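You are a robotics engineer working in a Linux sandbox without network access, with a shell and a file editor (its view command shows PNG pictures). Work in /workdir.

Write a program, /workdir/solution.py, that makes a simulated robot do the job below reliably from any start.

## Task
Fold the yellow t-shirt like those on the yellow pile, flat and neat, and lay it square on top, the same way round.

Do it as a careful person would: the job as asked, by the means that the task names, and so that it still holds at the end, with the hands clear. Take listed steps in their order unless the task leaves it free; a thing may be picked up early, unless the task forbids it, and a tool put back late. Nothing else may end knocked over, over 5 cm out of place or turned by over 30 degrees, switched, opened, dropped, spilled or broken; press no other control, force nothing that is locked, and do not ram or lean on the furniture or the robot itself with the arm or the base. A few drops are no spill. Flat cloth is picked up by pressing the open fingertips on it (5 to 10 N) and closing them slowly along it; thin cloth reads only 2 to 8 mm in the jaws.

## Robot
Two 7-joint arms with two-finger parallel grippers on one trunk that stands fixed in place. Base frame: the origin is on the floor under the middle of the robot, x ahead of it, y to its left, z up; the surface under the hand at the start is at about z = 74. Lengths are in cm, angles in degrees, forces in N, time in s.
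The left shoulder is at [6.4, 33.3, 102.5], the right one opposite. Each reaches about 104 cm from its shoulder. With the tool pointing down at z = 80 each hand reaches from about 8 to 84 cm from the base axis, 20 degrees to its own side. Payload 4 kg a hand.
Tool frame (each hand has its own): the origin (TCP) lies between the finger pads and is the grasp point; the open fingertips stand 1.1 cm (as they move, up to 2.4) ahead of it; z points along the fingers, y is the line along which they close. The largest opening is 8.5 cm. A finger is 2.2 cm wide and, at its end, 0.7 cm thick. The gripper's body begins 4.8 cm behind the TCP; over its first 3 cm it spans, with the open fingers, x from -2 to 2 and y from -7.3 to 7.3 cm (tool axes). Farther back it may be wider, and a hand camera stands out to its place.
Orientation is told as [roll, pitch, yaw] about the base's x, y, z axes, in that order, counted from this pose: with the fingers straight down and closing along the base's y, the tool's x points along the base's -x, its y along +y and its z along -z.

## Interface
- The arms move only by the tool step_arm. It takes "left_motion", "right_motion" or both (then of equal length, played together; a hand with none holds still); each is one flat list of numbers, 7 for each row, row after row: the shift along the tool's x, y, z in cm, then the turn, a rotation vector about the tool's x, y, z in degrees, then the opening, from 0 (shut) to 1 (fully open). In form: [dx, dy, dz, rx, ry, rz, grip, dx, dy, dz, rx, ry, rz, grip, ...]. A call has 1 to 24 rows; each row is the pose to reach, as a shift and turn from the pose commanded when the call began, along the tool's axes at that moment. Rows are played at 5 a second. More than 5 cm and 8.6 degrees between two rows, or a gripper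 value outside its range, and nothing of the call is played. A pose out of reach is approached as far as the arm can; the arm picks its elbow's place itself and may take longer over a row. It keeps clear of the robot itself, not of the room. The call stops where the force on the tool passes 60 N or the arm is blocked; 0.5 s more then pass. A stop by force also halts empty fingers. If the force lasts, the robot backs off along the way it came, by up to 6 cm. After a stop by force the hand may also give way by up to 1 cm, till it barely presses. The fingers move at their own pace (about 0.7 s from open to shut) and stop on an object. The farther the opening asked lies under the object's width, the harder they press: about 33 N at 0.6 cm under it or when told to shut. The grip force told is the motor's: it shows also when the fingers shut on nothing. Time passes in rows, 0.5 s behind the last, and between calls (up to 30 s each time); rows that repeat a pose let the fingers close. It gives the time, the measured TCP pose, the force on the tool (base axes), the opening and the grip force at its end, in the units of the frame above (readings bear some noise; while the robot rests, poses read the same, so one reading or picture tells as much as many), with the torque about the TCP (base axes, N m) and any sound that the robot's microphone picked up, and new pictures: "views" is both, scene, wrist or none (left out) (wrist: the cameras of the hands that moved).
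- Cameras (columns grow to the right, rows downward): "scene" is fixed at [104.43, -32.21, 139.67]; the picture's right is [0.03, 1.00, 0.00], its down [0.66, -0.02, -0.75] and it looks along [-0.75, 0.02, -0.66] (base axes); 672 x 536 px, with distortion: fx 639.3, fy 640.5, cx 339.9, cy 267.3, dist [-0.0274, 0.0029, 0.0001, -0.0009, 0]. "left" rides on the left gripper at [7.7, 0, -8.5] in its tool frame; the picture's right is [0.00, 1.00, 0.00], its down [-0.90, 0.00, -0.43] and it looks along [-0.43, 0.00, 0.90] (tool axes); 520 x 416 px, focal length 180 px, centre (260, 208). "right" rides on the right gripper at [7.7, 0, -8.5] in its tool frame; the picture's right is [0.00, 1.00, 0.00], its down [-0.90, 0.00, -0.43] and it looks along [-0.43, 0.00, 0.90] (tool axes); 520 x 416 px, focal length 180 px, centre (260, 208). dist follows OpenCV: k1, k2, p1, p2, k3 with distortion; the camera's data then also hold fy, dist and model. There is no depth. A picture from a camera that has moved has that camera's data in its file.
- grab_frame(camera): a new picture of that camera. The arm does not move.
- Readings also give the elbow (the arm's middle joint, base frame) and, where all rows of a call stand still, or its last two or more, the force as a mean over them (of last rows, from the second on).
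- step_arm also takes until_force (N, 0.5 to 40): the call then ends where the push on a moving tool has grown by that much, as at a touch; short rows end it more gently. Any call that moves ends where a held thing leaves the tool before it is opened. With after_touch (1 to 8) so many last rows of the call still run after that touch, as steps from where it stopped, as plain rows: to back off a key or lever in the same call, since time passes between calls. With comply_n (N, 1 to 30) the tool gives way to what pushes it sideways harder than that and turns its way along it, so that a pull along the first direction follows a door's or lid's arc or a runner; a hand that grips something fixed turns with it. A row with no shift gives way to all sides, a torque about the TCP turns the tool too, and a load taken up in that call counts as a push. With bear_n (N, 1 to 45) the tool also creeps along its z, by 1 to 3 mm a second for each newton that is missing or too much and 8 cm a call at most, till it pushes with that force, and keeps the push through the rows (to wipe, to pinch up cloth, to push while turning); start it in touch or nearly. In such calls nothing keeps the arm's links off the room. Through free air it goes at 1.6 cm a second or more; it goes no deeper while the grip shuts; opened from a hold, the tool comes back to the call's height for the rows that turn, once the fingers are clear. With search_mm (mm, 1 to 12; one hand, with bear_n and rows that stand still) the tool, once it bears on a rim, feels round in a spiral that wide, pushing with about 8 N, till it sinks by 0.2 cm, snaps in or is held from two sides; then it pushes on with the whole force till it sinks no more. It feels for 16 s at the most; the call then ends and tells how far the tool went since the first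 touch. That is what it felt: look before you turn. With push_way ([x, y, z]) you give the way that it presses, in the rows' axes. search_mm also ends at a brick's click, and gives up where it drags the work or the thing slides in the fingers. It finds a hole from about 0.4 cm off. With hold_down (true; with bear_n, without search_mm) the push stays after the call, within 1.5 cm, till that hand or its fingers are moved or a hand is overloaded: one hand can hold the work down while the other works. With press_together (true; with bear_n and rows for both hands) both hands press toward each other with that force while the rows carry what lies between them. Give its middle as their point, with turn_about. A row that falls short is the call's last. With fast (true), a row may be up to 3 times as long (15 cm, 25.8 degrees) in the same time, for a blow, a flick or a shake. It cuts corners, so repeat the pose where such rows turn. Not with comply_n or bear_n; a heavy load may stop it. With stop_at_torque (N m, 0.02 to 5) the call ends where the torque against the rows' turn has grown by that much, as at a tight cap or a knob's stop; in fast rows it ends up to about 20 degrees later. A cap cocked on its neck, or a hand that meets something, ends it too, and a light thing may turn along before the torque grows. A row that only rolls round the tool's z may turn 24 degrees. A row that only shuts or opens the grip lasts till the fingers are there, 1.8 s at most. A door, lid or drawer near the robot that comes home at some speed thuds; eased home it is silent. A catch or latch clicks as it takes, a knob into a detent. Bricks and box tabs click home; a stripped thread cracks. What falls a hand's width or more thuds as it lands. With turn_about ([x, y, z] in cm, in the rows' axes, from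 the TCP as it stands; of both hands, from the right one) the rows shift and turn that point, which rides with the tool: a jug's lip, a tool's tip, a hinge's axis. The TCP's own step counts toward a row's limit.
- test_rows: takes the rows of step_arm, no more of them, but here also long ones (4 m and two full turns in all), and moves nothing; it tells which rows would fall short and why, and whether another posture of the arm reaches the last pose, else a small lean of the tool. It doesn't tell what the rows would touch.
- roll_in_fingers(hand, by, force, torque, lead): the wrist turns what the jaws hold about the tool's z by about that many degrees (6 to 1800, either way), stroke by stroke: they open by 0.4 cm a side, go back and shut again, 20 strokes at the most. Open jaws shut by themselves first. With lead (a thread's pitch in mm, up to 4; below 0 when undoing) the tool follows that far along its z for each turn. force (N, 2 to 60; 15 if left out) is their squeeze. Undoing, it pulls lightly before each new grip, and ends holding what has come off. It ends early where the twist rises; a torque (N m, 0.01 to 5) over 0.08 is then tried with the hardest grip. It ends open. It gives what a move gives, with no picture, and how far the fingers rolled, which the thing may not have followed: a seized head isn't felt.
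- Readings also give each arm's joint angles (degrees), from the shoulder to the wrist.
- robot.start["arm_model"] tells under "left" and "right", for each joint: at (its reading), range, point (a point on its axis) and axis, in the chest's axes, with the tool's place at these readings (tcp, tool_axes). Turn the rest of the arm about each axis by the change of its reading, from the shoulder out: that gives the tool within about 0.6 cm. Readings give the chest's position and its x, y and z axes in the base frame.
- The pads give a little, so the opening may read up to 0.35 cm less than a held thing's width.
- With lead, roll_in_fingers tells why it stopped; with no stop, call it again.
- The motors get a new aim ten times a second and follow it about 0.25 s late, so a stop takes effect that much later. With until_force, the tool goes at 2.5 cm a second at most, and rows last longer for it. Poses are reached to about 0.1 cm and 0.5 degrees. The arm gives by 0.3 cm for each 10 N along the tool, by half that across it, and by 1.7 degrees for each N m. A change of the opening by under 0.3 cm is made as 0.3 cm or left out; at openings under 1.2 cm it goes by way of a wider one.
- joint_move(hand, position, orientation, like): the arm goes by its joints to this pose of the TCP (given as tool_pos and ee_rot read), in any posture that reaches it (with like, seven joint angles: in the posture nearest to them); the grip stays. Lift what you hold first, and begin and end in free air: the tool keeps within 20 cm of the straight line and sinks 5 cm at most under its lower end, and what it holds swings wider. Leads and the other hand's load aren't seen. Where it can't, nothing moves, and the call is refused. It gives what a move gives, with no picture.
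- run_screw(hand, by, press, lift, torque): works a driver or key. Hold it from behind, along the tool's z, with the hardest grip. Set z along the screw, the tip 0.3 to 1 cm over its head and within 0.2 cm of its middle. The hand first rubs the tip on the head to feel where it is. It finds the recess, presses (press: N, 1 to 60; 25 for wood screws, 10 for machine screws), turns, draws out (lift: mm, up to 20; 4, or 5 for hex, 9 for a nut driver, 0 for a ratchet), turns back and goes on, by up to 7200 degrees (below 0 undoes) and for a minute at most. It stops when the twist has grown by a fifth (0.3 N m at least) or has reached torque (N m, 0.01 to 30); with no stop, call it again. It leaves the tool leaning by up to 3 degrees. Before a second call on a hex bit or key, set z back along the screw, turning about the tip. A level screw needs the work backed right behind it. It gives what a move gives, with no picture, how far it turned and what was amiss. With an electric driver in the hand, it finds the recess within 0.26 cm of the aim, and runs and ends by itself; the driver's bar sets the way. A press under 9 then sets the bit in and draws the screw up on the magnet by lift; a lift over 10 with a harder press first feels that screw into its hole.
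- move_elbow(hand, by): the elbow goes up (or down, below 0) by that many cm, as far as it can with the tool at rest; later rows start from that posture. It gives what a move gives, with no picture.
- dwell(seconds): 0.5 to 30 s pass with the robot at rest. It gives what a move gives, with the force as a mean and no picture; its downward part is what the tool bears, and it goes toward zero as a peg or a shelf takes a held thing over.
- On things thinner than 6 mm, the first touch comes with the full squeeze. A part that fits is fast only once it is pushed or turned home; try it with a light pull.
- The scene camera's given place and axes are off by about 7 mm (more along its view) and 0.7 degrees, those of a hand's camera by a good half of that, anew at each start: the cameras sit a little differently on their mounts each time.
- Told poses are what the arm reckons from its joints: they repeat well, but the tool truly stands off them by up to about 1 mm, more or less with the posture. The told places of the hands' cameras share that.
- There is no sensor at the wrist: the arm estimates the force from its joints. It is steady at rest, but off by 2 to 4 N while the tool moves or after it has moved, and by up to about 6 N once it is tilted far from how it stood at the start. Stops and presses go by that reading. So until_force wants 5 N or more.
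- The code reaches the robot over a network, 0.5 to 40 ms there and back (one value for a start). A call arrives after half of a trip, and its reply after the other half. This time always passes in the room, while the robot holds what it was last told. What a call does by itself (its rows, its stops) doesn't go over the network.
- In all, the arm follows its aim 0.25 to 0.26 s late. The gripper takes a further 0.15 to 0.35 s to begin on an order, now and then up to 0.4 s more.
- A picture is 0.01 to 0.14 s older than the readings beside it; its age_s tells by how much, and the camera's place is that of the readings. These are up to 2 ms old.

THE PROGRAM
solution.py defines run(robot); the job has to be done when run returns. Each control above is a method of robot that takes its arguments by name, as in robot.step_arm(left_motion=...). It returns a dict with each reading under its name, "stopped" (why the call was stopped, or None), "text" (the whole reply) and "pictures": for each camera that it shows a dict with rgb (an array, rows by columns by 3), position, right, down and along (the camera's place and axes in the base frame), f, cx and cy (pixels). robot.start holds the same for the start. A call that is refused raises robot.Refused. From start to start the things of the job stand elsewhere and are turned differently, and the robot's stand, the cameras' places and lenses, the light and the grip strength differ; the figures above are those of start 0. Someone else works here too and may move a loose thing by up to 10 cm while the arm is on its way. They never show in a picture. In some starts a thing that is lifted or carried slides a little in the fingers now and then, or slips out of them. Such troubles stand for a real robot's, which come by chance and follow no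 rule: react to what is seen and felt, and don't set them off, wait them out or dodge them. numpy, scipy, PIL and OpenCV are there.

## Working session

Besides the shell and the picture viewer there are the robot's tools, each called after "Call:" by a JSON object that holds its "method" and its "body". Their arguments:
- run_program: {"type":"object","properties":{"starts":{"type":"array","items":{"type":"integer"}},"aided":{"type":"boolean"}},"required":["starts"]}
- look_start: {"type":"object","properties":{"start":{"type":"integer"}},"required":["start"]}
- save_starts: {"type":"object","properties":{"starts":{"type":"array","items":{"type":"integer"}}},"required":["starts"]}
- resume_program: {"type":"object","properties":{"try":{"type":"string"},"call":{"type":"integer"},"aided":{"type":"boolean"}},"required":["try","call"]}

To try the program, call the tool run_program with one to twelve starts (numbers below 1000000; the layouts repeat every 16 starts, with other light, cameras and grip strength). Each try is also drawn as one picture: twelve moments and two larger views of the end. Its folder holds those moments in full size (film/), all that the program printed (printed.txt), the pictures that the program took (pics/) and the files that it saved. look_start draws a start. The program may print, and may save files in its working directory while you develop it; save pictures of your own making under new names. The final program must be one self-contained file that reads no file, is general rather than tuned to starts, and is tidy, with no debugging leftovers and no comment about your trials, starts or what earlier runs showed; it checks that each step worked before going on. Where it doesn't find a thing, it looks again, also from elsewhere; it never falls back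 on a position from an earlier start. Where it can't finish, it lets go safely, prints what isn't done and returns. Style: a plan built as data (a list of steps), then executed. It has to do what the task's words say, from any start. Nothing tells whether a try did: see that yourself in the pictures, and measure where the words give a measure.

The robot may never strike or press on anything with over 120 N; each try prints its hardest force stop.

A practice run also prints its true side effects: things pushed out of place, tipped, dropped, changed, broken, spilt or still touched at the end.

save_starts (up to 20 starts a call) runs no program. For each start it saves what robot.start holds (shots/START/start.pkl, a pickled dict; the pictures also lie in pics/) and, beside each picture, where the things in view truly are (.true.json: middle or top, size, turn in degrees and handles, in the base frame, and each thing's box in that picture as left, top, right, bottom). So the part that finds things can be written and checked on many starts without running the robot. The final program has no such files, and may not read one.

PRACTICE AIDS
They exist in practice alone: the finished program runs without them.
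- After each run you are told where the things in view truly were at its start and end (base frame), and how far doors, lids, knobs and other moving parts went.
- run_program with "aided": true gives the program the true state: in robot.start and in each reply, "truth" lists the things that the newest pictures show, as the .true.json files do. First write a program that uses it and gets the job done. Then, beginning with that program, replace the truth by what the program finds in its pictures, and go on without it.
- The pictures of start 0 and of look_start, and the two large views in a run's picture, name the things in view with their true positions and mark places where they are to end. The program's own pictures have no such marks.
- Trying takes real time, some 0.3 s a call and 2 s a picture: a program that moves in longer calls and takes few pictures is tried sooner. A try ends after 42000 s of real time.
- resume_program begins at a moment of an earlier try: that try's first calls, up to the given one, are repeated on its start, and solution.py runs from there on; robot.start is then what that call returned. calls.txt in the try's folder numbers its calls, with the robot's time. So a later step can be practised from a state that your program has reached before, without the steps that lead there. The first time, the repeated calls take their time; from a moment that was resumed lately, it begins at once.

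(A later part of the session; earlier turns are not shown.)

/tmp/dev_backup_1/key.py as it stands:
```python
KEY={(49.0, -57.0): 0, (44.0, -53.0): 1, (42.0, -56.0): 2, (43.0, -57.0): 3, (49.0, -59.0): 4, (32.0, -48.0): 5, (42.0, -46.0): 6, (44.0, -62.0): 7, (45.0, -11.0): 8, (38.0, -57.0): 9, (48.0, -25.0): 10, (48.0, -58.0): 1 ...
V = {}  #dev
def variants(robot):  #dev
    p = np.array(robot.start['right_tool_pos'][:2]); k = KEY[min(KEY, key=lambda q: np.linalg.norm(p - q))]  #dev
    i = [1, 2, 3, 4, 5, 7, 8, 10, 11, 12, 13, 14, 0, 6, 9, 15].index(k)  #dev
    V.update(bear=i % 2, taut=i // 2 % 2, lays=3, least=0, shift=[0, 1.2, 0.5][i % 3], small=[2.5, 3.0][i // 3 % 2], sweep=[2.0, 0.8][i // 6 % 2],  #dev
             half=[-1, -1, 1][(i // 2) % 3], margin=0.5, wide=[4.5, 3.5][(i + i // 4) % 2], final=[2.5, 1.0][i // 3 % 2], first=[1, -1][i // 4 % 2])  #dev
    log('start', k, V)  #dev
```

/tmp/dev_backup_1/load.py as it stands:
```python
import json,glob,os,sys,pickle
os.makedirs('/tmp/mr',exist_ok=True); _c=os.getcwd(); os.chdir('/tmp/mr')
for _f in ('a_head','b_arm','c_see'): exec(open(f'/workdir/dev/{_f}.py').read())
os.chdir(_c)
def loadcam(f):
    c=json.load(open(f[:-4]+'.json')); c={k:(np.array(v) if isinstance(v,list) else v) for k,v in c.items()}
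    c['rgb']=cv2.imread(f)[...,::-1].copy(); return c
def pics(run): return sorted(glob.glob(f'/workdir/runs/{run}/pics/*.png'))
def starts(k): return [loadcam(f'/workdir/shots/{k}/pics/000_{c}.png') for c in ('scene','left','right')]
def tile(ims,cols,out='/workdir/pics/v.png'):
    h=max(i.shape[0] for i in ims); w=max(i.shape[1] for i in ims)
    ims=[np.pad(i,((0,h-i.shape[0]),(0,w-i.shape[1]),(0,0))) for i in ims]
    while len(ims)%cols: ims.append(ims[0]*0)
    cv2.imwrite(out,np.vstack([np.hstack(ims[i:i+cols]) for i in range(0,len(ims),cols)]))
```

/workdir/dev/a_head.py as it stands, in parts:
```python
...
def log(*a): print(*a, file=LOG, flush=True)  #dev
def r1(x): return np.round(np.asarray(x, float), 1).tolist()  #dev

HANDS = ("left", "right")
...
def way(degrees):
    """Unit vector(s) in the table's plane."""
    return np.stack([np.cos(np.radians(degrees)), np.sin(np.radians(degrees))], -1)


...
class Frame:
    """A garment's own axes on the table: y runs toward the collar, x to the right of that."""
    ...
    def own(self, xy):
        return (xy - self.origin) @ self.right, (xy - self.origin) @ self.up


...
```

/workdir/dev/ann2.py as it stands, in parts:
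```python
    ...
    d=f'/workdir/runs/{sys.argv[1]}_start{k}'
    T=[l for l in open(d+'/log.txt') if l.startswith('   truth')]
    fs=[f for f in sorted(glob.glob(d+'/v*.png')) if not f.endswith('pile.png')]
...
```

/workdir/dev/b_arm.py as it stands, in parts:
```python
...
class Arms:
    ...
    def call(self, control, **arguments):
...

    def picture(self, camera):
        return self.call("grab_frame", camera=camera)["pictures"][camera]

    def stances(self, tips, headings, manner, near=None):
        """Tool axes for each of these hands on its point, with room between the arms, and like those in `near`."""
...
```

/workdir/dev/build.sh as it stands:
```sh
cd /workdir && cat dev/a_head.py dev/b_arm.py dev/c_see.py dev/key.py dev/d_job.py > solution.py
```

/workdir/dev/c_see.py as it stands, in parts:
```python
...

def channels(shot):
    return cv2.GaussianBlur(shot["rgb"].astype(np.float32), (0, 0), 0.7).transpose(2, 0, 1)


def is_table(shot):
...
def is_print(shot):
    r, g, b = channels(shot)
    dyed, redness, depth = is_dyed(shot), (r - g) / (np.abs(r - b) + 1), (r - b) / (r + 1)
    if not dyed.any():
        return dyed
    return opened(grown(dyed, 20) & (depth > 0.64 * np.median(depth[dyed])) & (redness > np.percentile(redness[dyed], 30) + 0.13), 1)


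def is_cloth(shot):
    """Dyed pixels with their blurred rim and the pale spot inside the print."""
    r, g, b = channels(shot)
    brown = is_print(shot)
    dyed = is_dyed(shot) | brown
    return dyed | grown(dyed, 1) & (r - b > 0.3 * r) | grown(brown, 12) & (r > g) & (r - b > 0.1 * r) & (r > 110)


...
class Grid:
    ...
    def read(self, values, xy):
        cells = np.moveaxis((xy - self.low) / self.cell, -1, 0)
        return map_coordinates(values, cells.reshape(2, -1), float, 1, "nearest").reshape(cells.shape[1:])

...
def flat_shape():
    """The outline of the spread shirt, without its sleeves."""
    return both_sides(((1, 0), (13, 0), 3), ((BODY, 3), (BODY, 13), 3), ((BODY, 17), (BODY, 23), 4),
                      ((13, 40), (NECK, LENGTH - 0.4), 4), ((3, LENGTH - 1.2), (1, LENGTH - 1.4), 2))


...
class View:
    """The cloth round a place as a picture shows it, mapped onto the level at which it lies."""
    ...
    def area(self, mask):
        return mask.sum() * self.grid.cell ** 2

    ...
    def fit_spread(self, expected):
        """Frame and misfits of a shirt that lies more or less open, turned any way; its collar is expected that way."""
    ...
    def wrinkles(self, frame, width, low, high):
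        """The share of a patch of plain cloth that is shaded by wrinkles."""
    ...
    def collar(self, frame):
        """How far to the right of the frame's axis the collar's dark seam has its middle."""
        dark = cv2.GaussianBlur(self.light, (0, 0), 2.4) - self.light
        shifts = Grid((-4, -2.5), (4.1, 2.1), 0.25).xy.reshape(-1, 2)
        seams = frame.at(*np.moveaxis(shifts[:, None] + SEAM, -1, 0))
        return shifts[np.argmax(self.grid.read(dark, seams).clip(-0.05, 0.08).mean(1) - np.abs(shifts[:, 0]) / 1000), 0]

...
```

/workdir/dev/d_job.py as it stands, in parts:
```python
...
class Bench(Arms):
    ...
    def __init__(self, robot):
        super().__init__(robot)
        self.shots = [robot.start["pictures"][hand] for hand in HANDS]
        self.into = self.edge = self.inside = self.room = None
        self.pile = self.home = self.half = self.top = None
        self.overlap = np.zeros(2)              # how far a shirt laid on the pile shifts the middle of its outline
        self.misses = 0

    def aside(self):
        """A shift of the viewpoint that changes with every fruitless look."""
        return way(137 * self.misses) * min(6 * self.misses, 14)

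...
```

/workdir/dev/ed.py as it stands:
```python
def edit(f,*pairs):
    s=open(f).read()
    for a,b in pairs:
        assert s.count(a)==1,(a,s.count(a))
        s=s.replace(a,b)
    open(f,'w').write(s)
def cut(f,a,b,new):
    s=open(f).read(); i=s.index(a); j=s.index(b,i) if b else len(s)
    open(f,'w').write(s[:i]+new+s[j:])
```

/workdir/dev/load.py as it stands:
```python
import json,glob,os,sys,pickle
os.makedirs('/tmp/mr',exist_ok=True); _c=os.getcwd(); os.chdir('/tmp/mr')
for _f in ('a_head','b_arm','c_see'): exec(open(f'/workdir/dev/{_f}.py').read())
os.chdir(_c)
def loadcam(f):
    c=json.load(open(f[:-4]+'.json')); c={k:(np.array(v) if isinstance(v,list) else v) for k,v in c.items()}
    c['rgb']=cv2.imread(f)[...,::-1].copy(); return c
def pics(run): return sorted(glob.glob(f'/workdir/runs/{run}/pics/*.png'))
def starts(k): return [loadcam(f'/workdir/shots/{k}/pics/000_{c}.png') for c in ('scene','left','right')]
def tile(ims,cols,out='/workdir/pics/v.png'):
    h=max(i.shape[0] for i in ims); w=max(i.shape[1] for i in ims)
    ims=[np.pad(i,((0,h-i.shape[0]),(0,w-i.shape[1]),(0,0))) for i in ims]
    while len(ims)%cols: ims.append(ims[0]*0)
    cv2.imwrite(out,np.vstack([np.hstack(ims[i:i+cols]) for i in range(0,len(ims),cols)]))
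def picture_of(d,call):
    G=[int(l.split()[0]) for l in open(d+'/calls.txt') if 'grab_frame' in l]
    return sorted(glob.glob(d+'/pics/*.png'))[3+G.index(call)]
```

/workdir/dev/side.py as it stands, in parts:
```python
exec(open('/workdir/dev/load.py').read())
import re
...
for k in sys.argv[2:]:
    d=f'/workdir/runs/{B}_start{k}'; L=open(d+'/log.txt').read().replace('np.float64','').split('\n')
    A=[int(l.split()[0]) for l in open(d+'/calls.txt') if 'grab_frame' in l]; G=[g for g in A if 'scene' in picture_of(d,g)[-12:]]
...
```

```bash
cd /workdir; python3 - <<'E'
exec(open('dev/ed.py').read())
edit('dev/c_see.py',
('''def channels(shot):
    return cv2.GaussianBlur(shot["rgb"].astype(np.float32), (0, 0), 0.7).transpose(2, 0, 1)

''','''TINTS = np.array([(-0.19, -0.16), (0.2, -0.84)])    # logarithms of red and blue over green: the table, the shirts
CASTS = np.linspace(-0.35, 0.35, 71)


class Balance:
    """Learns a camera's colour cast from the table and the shirts in its pictures, and takes it out."""

    def __init__(self):
        self.votes = np.zeros((len(TINTS), len(CASTS), len(CASTS)))

    def __call__(self, shot):
        rgb = cv2.GaussianBlur(shot["rgb"].astype(np.float32), (0, 0), 0.7) + 0.01
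        tints = np.log(rgb[..., ::2] / rgb[..., 1:2])[(rgb[..., 1] > 50) & (rgb.max(-1) < 250)]
        for votes, tint in zip(self.votes, TINTS):
            votes += cv2.GaussianBlur(np.histogram2d(*(tints - tint).T, len(CASTS), [(-0.355, 0.355)] * 2)[0], (0, 0), 3)
        score = np.log(self.votes + 1).sum(0) - (CASTS ** 2 + CASTS[:, None] ** 2) / 0.05
        red, blue = CASTS[list(np.unravel_index(score.argmax(), score.shape))]
        self.cast = red, blue  #dev
        return {**shot, "planes": (rgb / np.exp([red, 0, blue]).astype(np.float32)).transpose(2, 0, 1)}

'''))
s=open('dev/c_see.py').read().replace('channels(shot)','shot["planes"]'); open('dev/c_see.py','w').write(s)
edit('dev/b_arm.py',('''    def picture(self, camera):
        return self.call("grab_frame", camera=camera)["pictures"][camera]

''',''))
edit('dev/d_job.py',('''        self.shots = [robot.start["pictures"][hand] for hand in HANDS]
''','''        self.balance = {hand: Balance() for hand in HANDS}
        self.balance['scene'] = lambda shot: shot  #dev
        self.shots = [self.balance[hand](robot.start["pictures"][hand]) for hand in HANDS]
'''),('''    def aside(self):''','''    def picture(self, hand):
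        return self.balance[hand](self.call("grab_frame", camera=hand)["pictures"][hand])

    def aside(self):'''))
edit('dev/load.py',("copy(); return c","copy(); return Balance()(c)"))
E
cat > /tmp/wb.py <<'E'
exec(open('/workdir/dev/load.py').read())
R=[]
for d in sorted(glob.glob('/workdir/shots/*')):
    k=os.path.basename(d); row=[]
    for cam in ('left','right'):
        b=Balance(); b(loadcam(f'{d}/pics/000_{cam}.png')); R.append(b.cast)
    if np.abs(R[-2:]).max()>0.09: print(k,np.round(R[-2:],2).tolist())
R=np.array(R); print(R.mean(0),R.std(0),R.min(0),R.max(0))
import time; s=loadcam(f'{d}/pics/000_{cam}.png'); t=time.time(); b(s); print(time.time()-t)
ims=[]
for d,n in (('014_start63',[0,1,2,3,4,8,9,10]),('012_start47',[3,4,8,9]),('014_start57',[0,1,3,4])):
    fs=[f for f in sorted(glob.glob(f'/workdir/runs/{d}/pics/*.png')) if 'scene' not in f]
    for i in n:
        s=loadcam(fs[i]); im=np.clip(s['planes'].transpose(1,2,0),0,255).astype(np.uint8)[...,::-1].copy()
        for m,c in ((is_table(s),(0,160,0)),(is_cloth(s),(255,0,0)),(is_print(s),(0,0,255))): cv2.drawContours(im,cv2.findContours(m.astype(np.uint8),cv2.RETR_LIST,cv2.CHAIN_APPROX_NONE)[0],-1,c,1)
        ims.append(cv2.resize(im,None,fx=.9,fy=.9,interpolation=cv2.INTER_AREA))
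tile(ims,4)
E
python3 /tmp/wb.py
```

```text
106 [[-0.01, 0.07], [-0.05, 0.09]]
115 [[0.06, -0.01], [0.1, -0.05]]
123 [[-0.04, 0.09], [0.04, 0.03]]
127 [[0.15, -0.1], [0.01, -0.04]]
128 [[0.05, 0.0], [0.0, 0.12]]
132 [[-0.03, 0.1], [-0.04, 0.11]]
133 [[-0.03, 0.12], [0.0, 0.06]]
134 [[0.09, -0.03], [0.04, -0.02]]
135 [[0.01, 0.05], [0.1, -0.06]]
137 [[-0.02, 0.09], [-0.01, 0.08]]
63 [[-0.06, 0.1], [-0.12, 0.14]]
[0.0075     0.01882353] [0.03566078 0.04110708] [-0.12 -0.1 ] [0.15 0.14]
0.029429912567138672
```

View /workdir/pics/v.png

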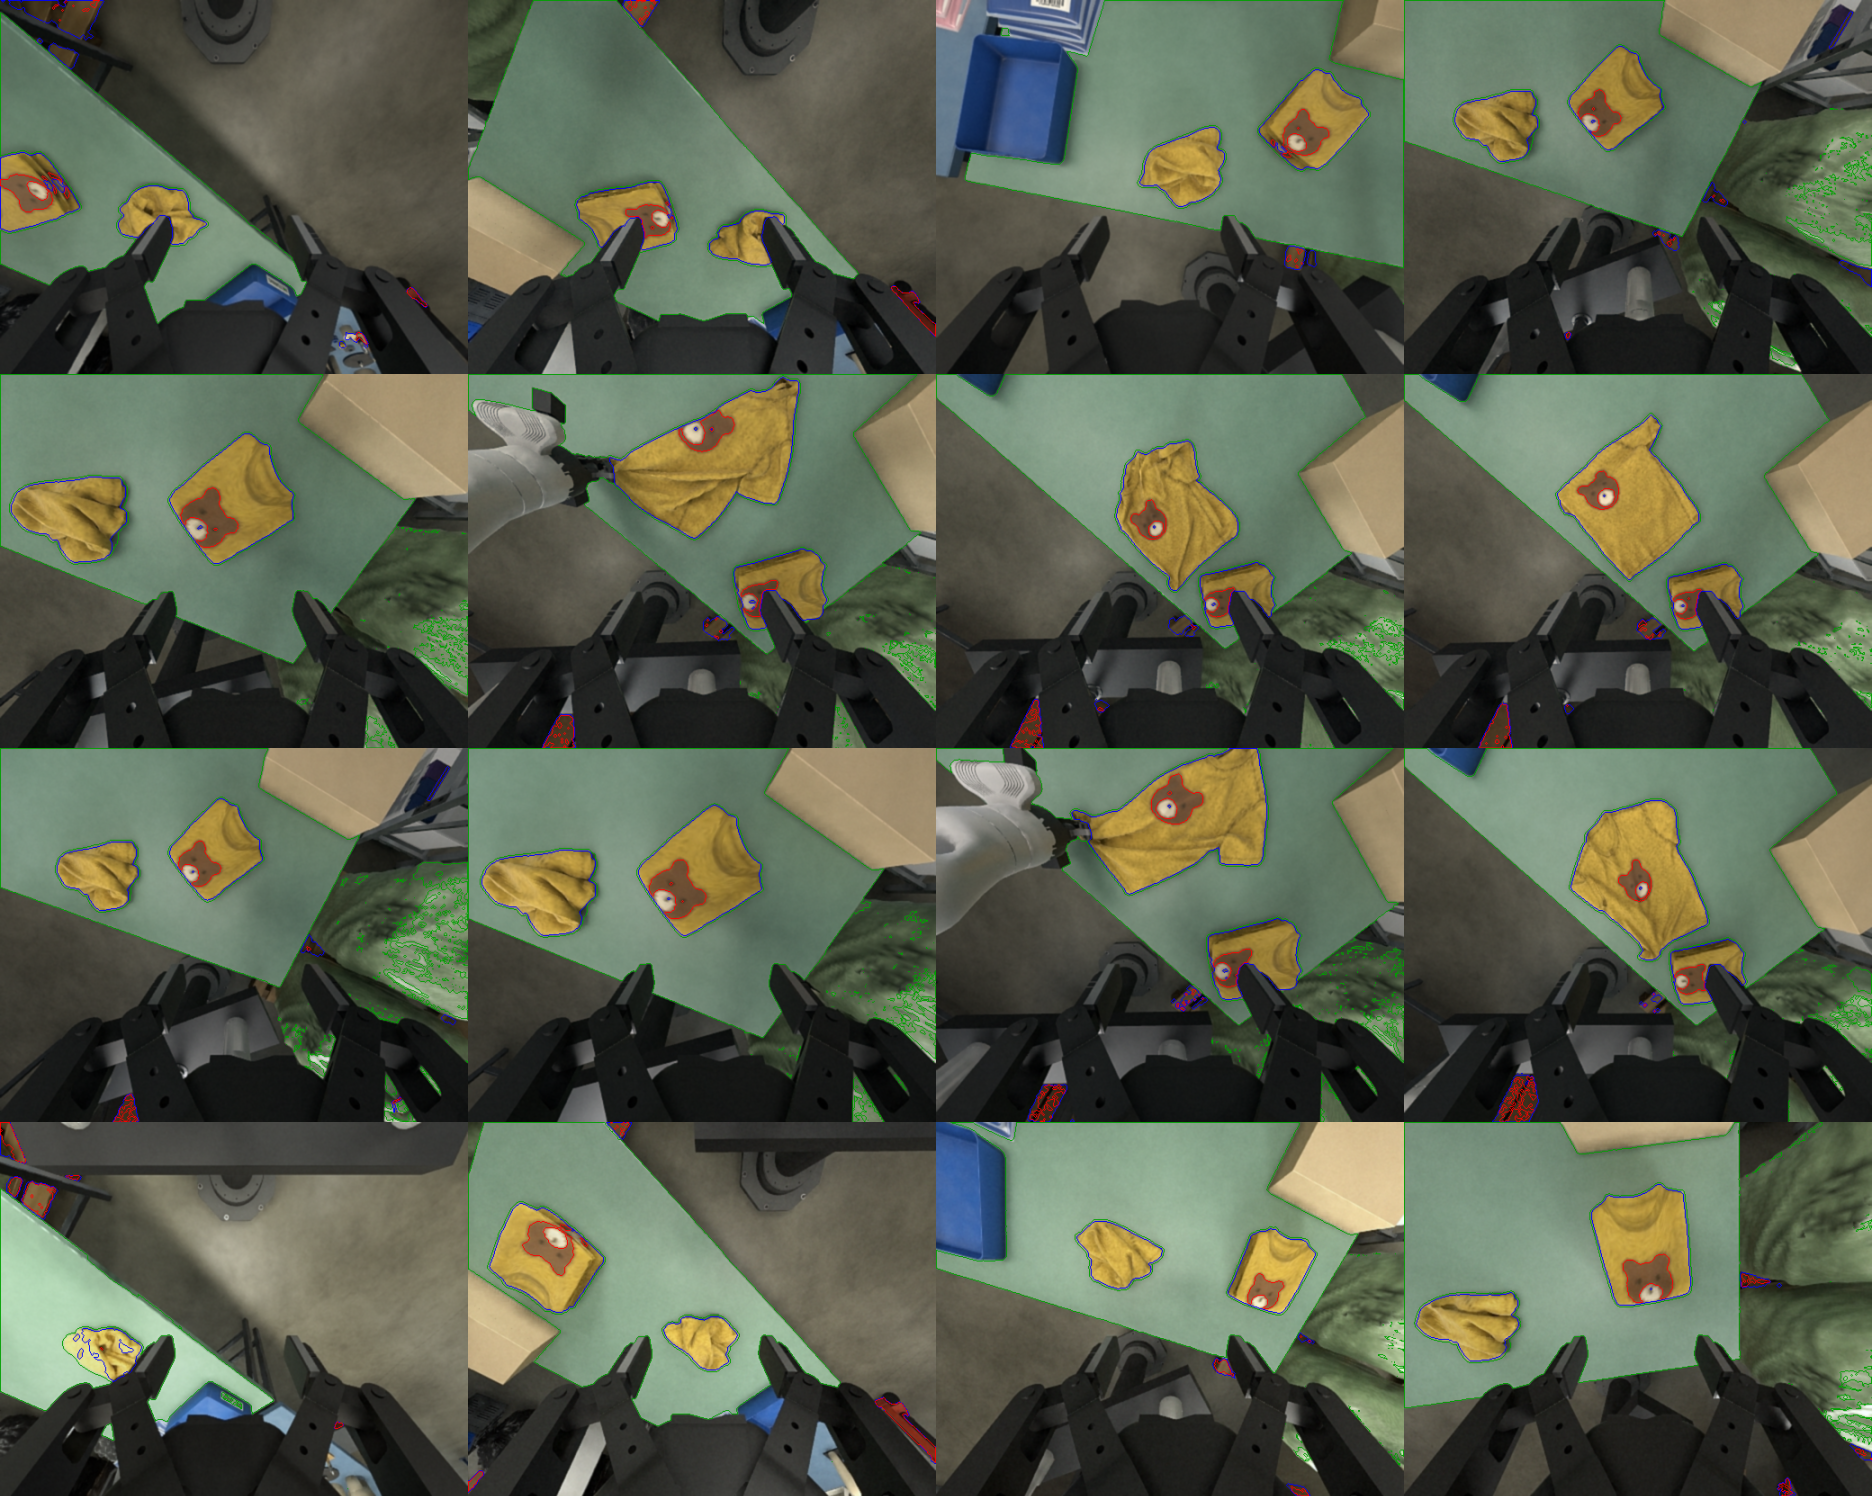

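```bash
cd /workdir; python3 - <<'E'
exec(open('dev/ed.py').read())
edit('dev/c_see.py',
('''        return {**shot, "planes": (rgb / np.exp([red, 0, blue]).astype(np.float32)).transpose(2, 0, 1)}
''','''        r, g, b = (rgb / np.exp([red, 0, blue]).astype(np.float32)).transpose(2, 0, 1)
        return {**shot, "planes": (np.where(rgb[..., 0] > 250, np.maximum(r, 1.2 * g), r), g, b)}   # bright yellow clips its red
'''))
E
cat > dev/flats.py <<'E'
exec(open('/workdir/dev/load.py').read())
import re
for spec in sys.argv[1:]:
    d=f'/workdir/runs/{spec}'; L=open(d+'/log.txt').read().replace('np.float64','').split('\n')
    pile=None
    for i,l in enumerate(L):
        m=re.match(r'\[(\d+)\] t=\S+ pile (\[.*?\]) (\S+)',l)
        if m: pile=Frame(np.array(eval(m[2])),way(float(m[3])))
        m=re.match(r'\[(\d+)\] t=\S+ FLAT (.*) collar',l)
        if not m: continue
        c=np.array(eval(re.search(r"'centre': (\[.*?\])",L[i+1])[1]))[:2]; shot=loadcam(picture_of(d,int(m[1])))
        v=View(shot,c,0.4,42,lambda lv:np.maximum(abs(pile.own(lv[...,:2])[0])-12,abs(pile.own(lv[...,:2])[1])-14)>0)
        fr,mis=v.fit_spread(way(35)); up=flat_shape()[1]>15
        print(spec[-2:],m[2],'\n   now',f'top {abs(mis[up]).mean():.2f} max {abs(mis[up]).max():.1f} low {abs(mis[~up]).mean():.2f} wrinkles {v.wrinkles(fr,32,20,39):.2f} area {v.area(v.mask):.0f} print {v.area(v.print):.0f} at {r1(fr.own(v.emblem))} collar {v.collar(fr)}')
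E
python3 dev/flats.py 014_start63 014_start54 014_start58;  python3 dev/ann2.py 014 corner,flat,halved 8 0.75 48 49 50 51 57
```

```text
63 top 1.01 max 2.5 low 4.88 wrinkles 0.55 area 941 print 20 at [-6.1, 28.4] 
   now top 0.94 max 2.6 low 4.47 wrinkles 0.46 area 971 print 87 at [-8.4, 25.6] collar 0.0
63 top 1.18 max 2.8 low 4.78 wrinkles 0.35 area 1023 print 9 at [-0.1, 24.2] 
   now top 1.08 max 2.9 low 4.29 wrinkles 0.11 area 1057 print 85 at [-2.4, 33.8] collar -1.5
63 top 0.66 max 2.2 low 2.02 wrinkles 0.41 area 1189 print 24 at [-6.0, 29.3] 
   now top 0.64 max 2.2 low 1.76 wrinkles 0.28 area 1224 print 81 at [-3.6, 28.1] collar 0.0
63 top 1.37 max 4.4 low 2.99 wrinkles 0.26 area 1163 print 30 at [-3.5, 34.0] 
   now top 1.39 max 4.3 low 2.68 wrinkles 0.09 area 1200 print 99 at [-1.4, 31.4] collar -0.75
63 top 0.44 max 1.0 low 0.85 wrinkles 0.46 area 1286 print 9 at [0.1, 21.8] 
   now top 0.34 max 1.0 low 0.56 wrinkles 0.27 area 1322 print 92 at [-2.1, 27.3] collar -2.25
63 top 0.44 max 0.9 low 0.81 wrinkles 0.42 area 1287 print 21 at [1.6, 28.5] 
   now top 0.33 max 1.0 low 0.55 wrinkles 0.26 area 1323 print 94 at [-2.0, 27.2] collar -2.0
63 top 0.31 max 1.0 low 0.67 wrinkles 0.33 area 1391 print 11 at [0.1, 22.2] 
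   now top 0.37 max 1.2 low 0.48 wrinkles 0.09 area 1428 print 93 at [-1.7, 27.3] collar -1.25
63 top 0.30 max 1.1 low 0.69 wrinkles 0.30 area 1390 print 20 at [-0.5, 30.9] 
   now top 0.36 max 1.0 low 0.57 wrinkles 0.10 area 1426 print 94 at [-1.6, 27.4] collar -1.0
63 top 0.25 max 0.7 low 0.82 wrinkles 0.34 area 1318 print 26 at [1.0, 28.6] 
   now top 0.23 max 0.6 low 0.61 wrinkles 0.16 area 1359 print 93 at [-1.7, 26.3] collar -1.0
54 top 0.62 max 1.5 low 0.60 wrinkles 0.34 area 1352 print 73 at [0.6, 25.8] 
   now top 0.61 max 1.5 low 0.58 wrinkles 0.34 area 1353 print 75 at [0.6, 25.7] collar 0.25
54 top 0.29 max 0.9 low 0.38 wrinkles 0.20 area 1409 print 81 at [-0.1, 26.5] 
   now top 0.29 max 0.8 low 0.38 wrinkles 0.20 area 1410 print 81 at [-0.1, 26.5] collar 0.25
58 top 0.74 max 1.7 low 1.41 wrinkles 0.30 area 1232 print 86 at [-0.6, 25.7] 
   now top 0.75 max 1.6 low 1.45 wrinkles 0.30 area 1229 print 87 at [-0.7, 25.7] collar -0.25
58 top 0.42 max 0.9 low 1.01 wrinkles 0.13 area 1348 print 87 at [-0.4, 26.5] 
   now top 0.43 max 1.1 low 1.04 wrinkles 0.13 area 1344 print 85 at [-0.5, 26.6] collar 0.5
34
```

View /workdir/pics/v.png

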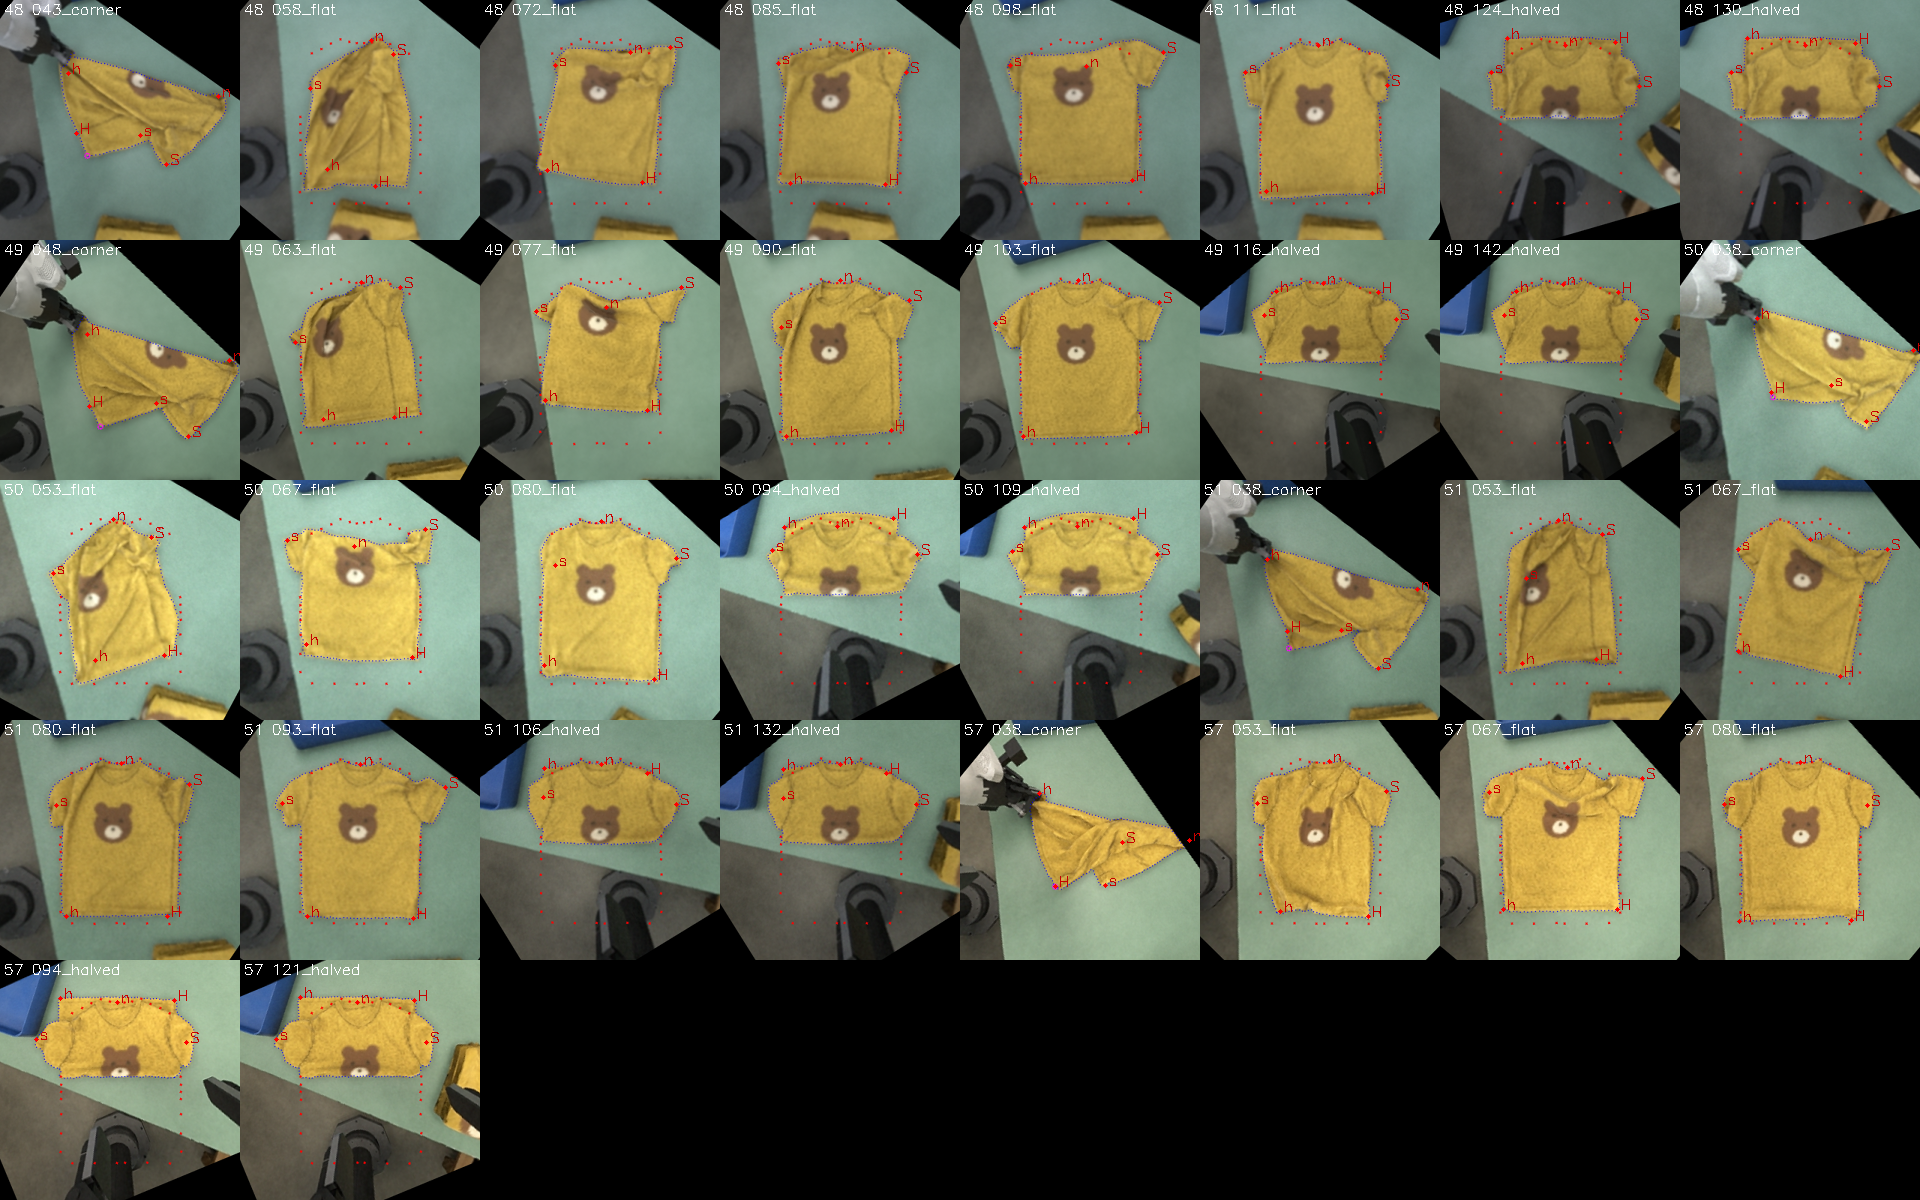

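```bash
cd /workdir; wc -l dev/*.py; cat dev/build.sh; cat dev/key.py; cat dev/a_head.py
```

```text
    71 dev/a_head.py
    17 dev/ann.py
    19 dev/ann2.py
   362 dev/b_arm.py
    97 dev/base.py
   273 dev/c_see.py
   844 dev/d_job.py
   691 dev/d_job9.py
    47 dev/e2.py
   244 dev/e3.py
    60 dev/e4.py
     9 dev/ed.py
    14 dev/flats.py
     6 dev/key.py
    16 dev/lay16.py
    68 dev/lib.py
    17 dev/load.py
   105 dev/mock.py
    12 dev/mockrun.py
    23 dev/onpile.py
    15 dev/ortho.py
    14 dev/places.py
    52 dev/see.py
    12 dev/sheet.py
    10 dev/sheet2.py
    14 dev/side.py
  1332 dev/sol9.py
    22 dev/strip.py
    15 dev/t1.py
    32 dev/topmap.py
    14 dev/vs.py
   103 dev/world.py
  4630 total
cd /workdir && cat dev/a_head.py dev/b_arm.py dev/c_see.py dev/key.py dev/d_job.py > solution.py
KEY = {(47.76, -58.13): 0, (37.4, -55.98): 1, (37.13, -57.29): 2, (47.6, -58.26): 3, (37.94, -54.07): 4, (47.9, -53.13): 5, (44.58, -11.33): 6, (41.23, -44.64): 7, (47.33, -26.71): 8, (43.37, -46.7): 9, (49.07, -53.36): 10, (46.8, -33.68): 11}  #dev
V = {}  #dev
def variants(robot):  #dev
    p = np.array(robot.start['right_tool_pos'][:2]); i = min(KEY.items(), key=lambda q: np.linalg.norm(p - q[0]), default=(0, 0))[1]  #dev
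    V.update(stroke=[0.3, 1.5][i % 2], open=[3.0, 3.8][i // 2 % 2], path=[[(13, 13.8), (7.3, 9.3)], [(9, 11.8), (7, 9)]][i % 3 == 2], near=[0.9, 1.4][i // 6 % 2], stop=320)  #dev
    log('start', i, V)  #dev
from collections.abc import Callable
from contextlib import suppress
from dataclasses import dataclass

import cv2
import numpy as np
from scipy.ndimage import map_coordinates
from scipy.optimize import least_squares
from scipy.spatial.transform import Rotation, Slerp
LOG = open('log.txt', 'w')  #dev
def log(*a): print(*a, file=LOG, flush=True)  #dev
def r1(x): return np.round(np.asarray(x, float), 1).tolist()  #dev

HANDS = ("left", "right")
TABLE_Z = 74.0
UP = np.array([0.0, 0.0, 1.0])


# ---------------------------------------------------------------- plane geometry

def unit(v):
    return v / (np.linalg.norm(v, axis=-1, keepdims=True) + 1e-9)


def way(degrees):
    """Unit vector(s) in the table's plane."""
    return np.stack([np.cos(np.radians(degrees)), np.sin(np.radians(degrees))], -1)


def angle(v):
    return np.degrees(np.arctan2(v[..., 1], v[..., 0]))


def wrap(degrees):
    return (degrees + 180) % 360 - 180


def left_of(v):
    return np.stack([-v[..., 1], v[..., 0]], -1)


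def above(xy, height):
    """Point(s) at a height over the table."""
    xy = np.asarray(xy, float)
    return np.concatenate([xy, np.broadcast_to(TABLE_Z + height, xy.shape[:-1])[..., None]], -1)


def over(x):
    return np.maximum(x, 0)


def apart(a, b):
    return np.linalg.norm(a - b, axis=-1)


class Frame:
    """A garment's own axes on the table: y runs toward the collar, x to the right of that."""

    def __init__(self, origin, up):
        self.origin, self.up, self.right = origin, up, -left_of(up)

    def at(self, x, y):
        return self.origin + np.multiply.outer(x, self.right) + np.multiply.outer(y, self.up)

    def own(self, xy):
        return (xy - self.origin) @ self.right, (xy - self.origin) @ self.up


class Setback(Exception):
    """A step did not work out; the text says how."""
```

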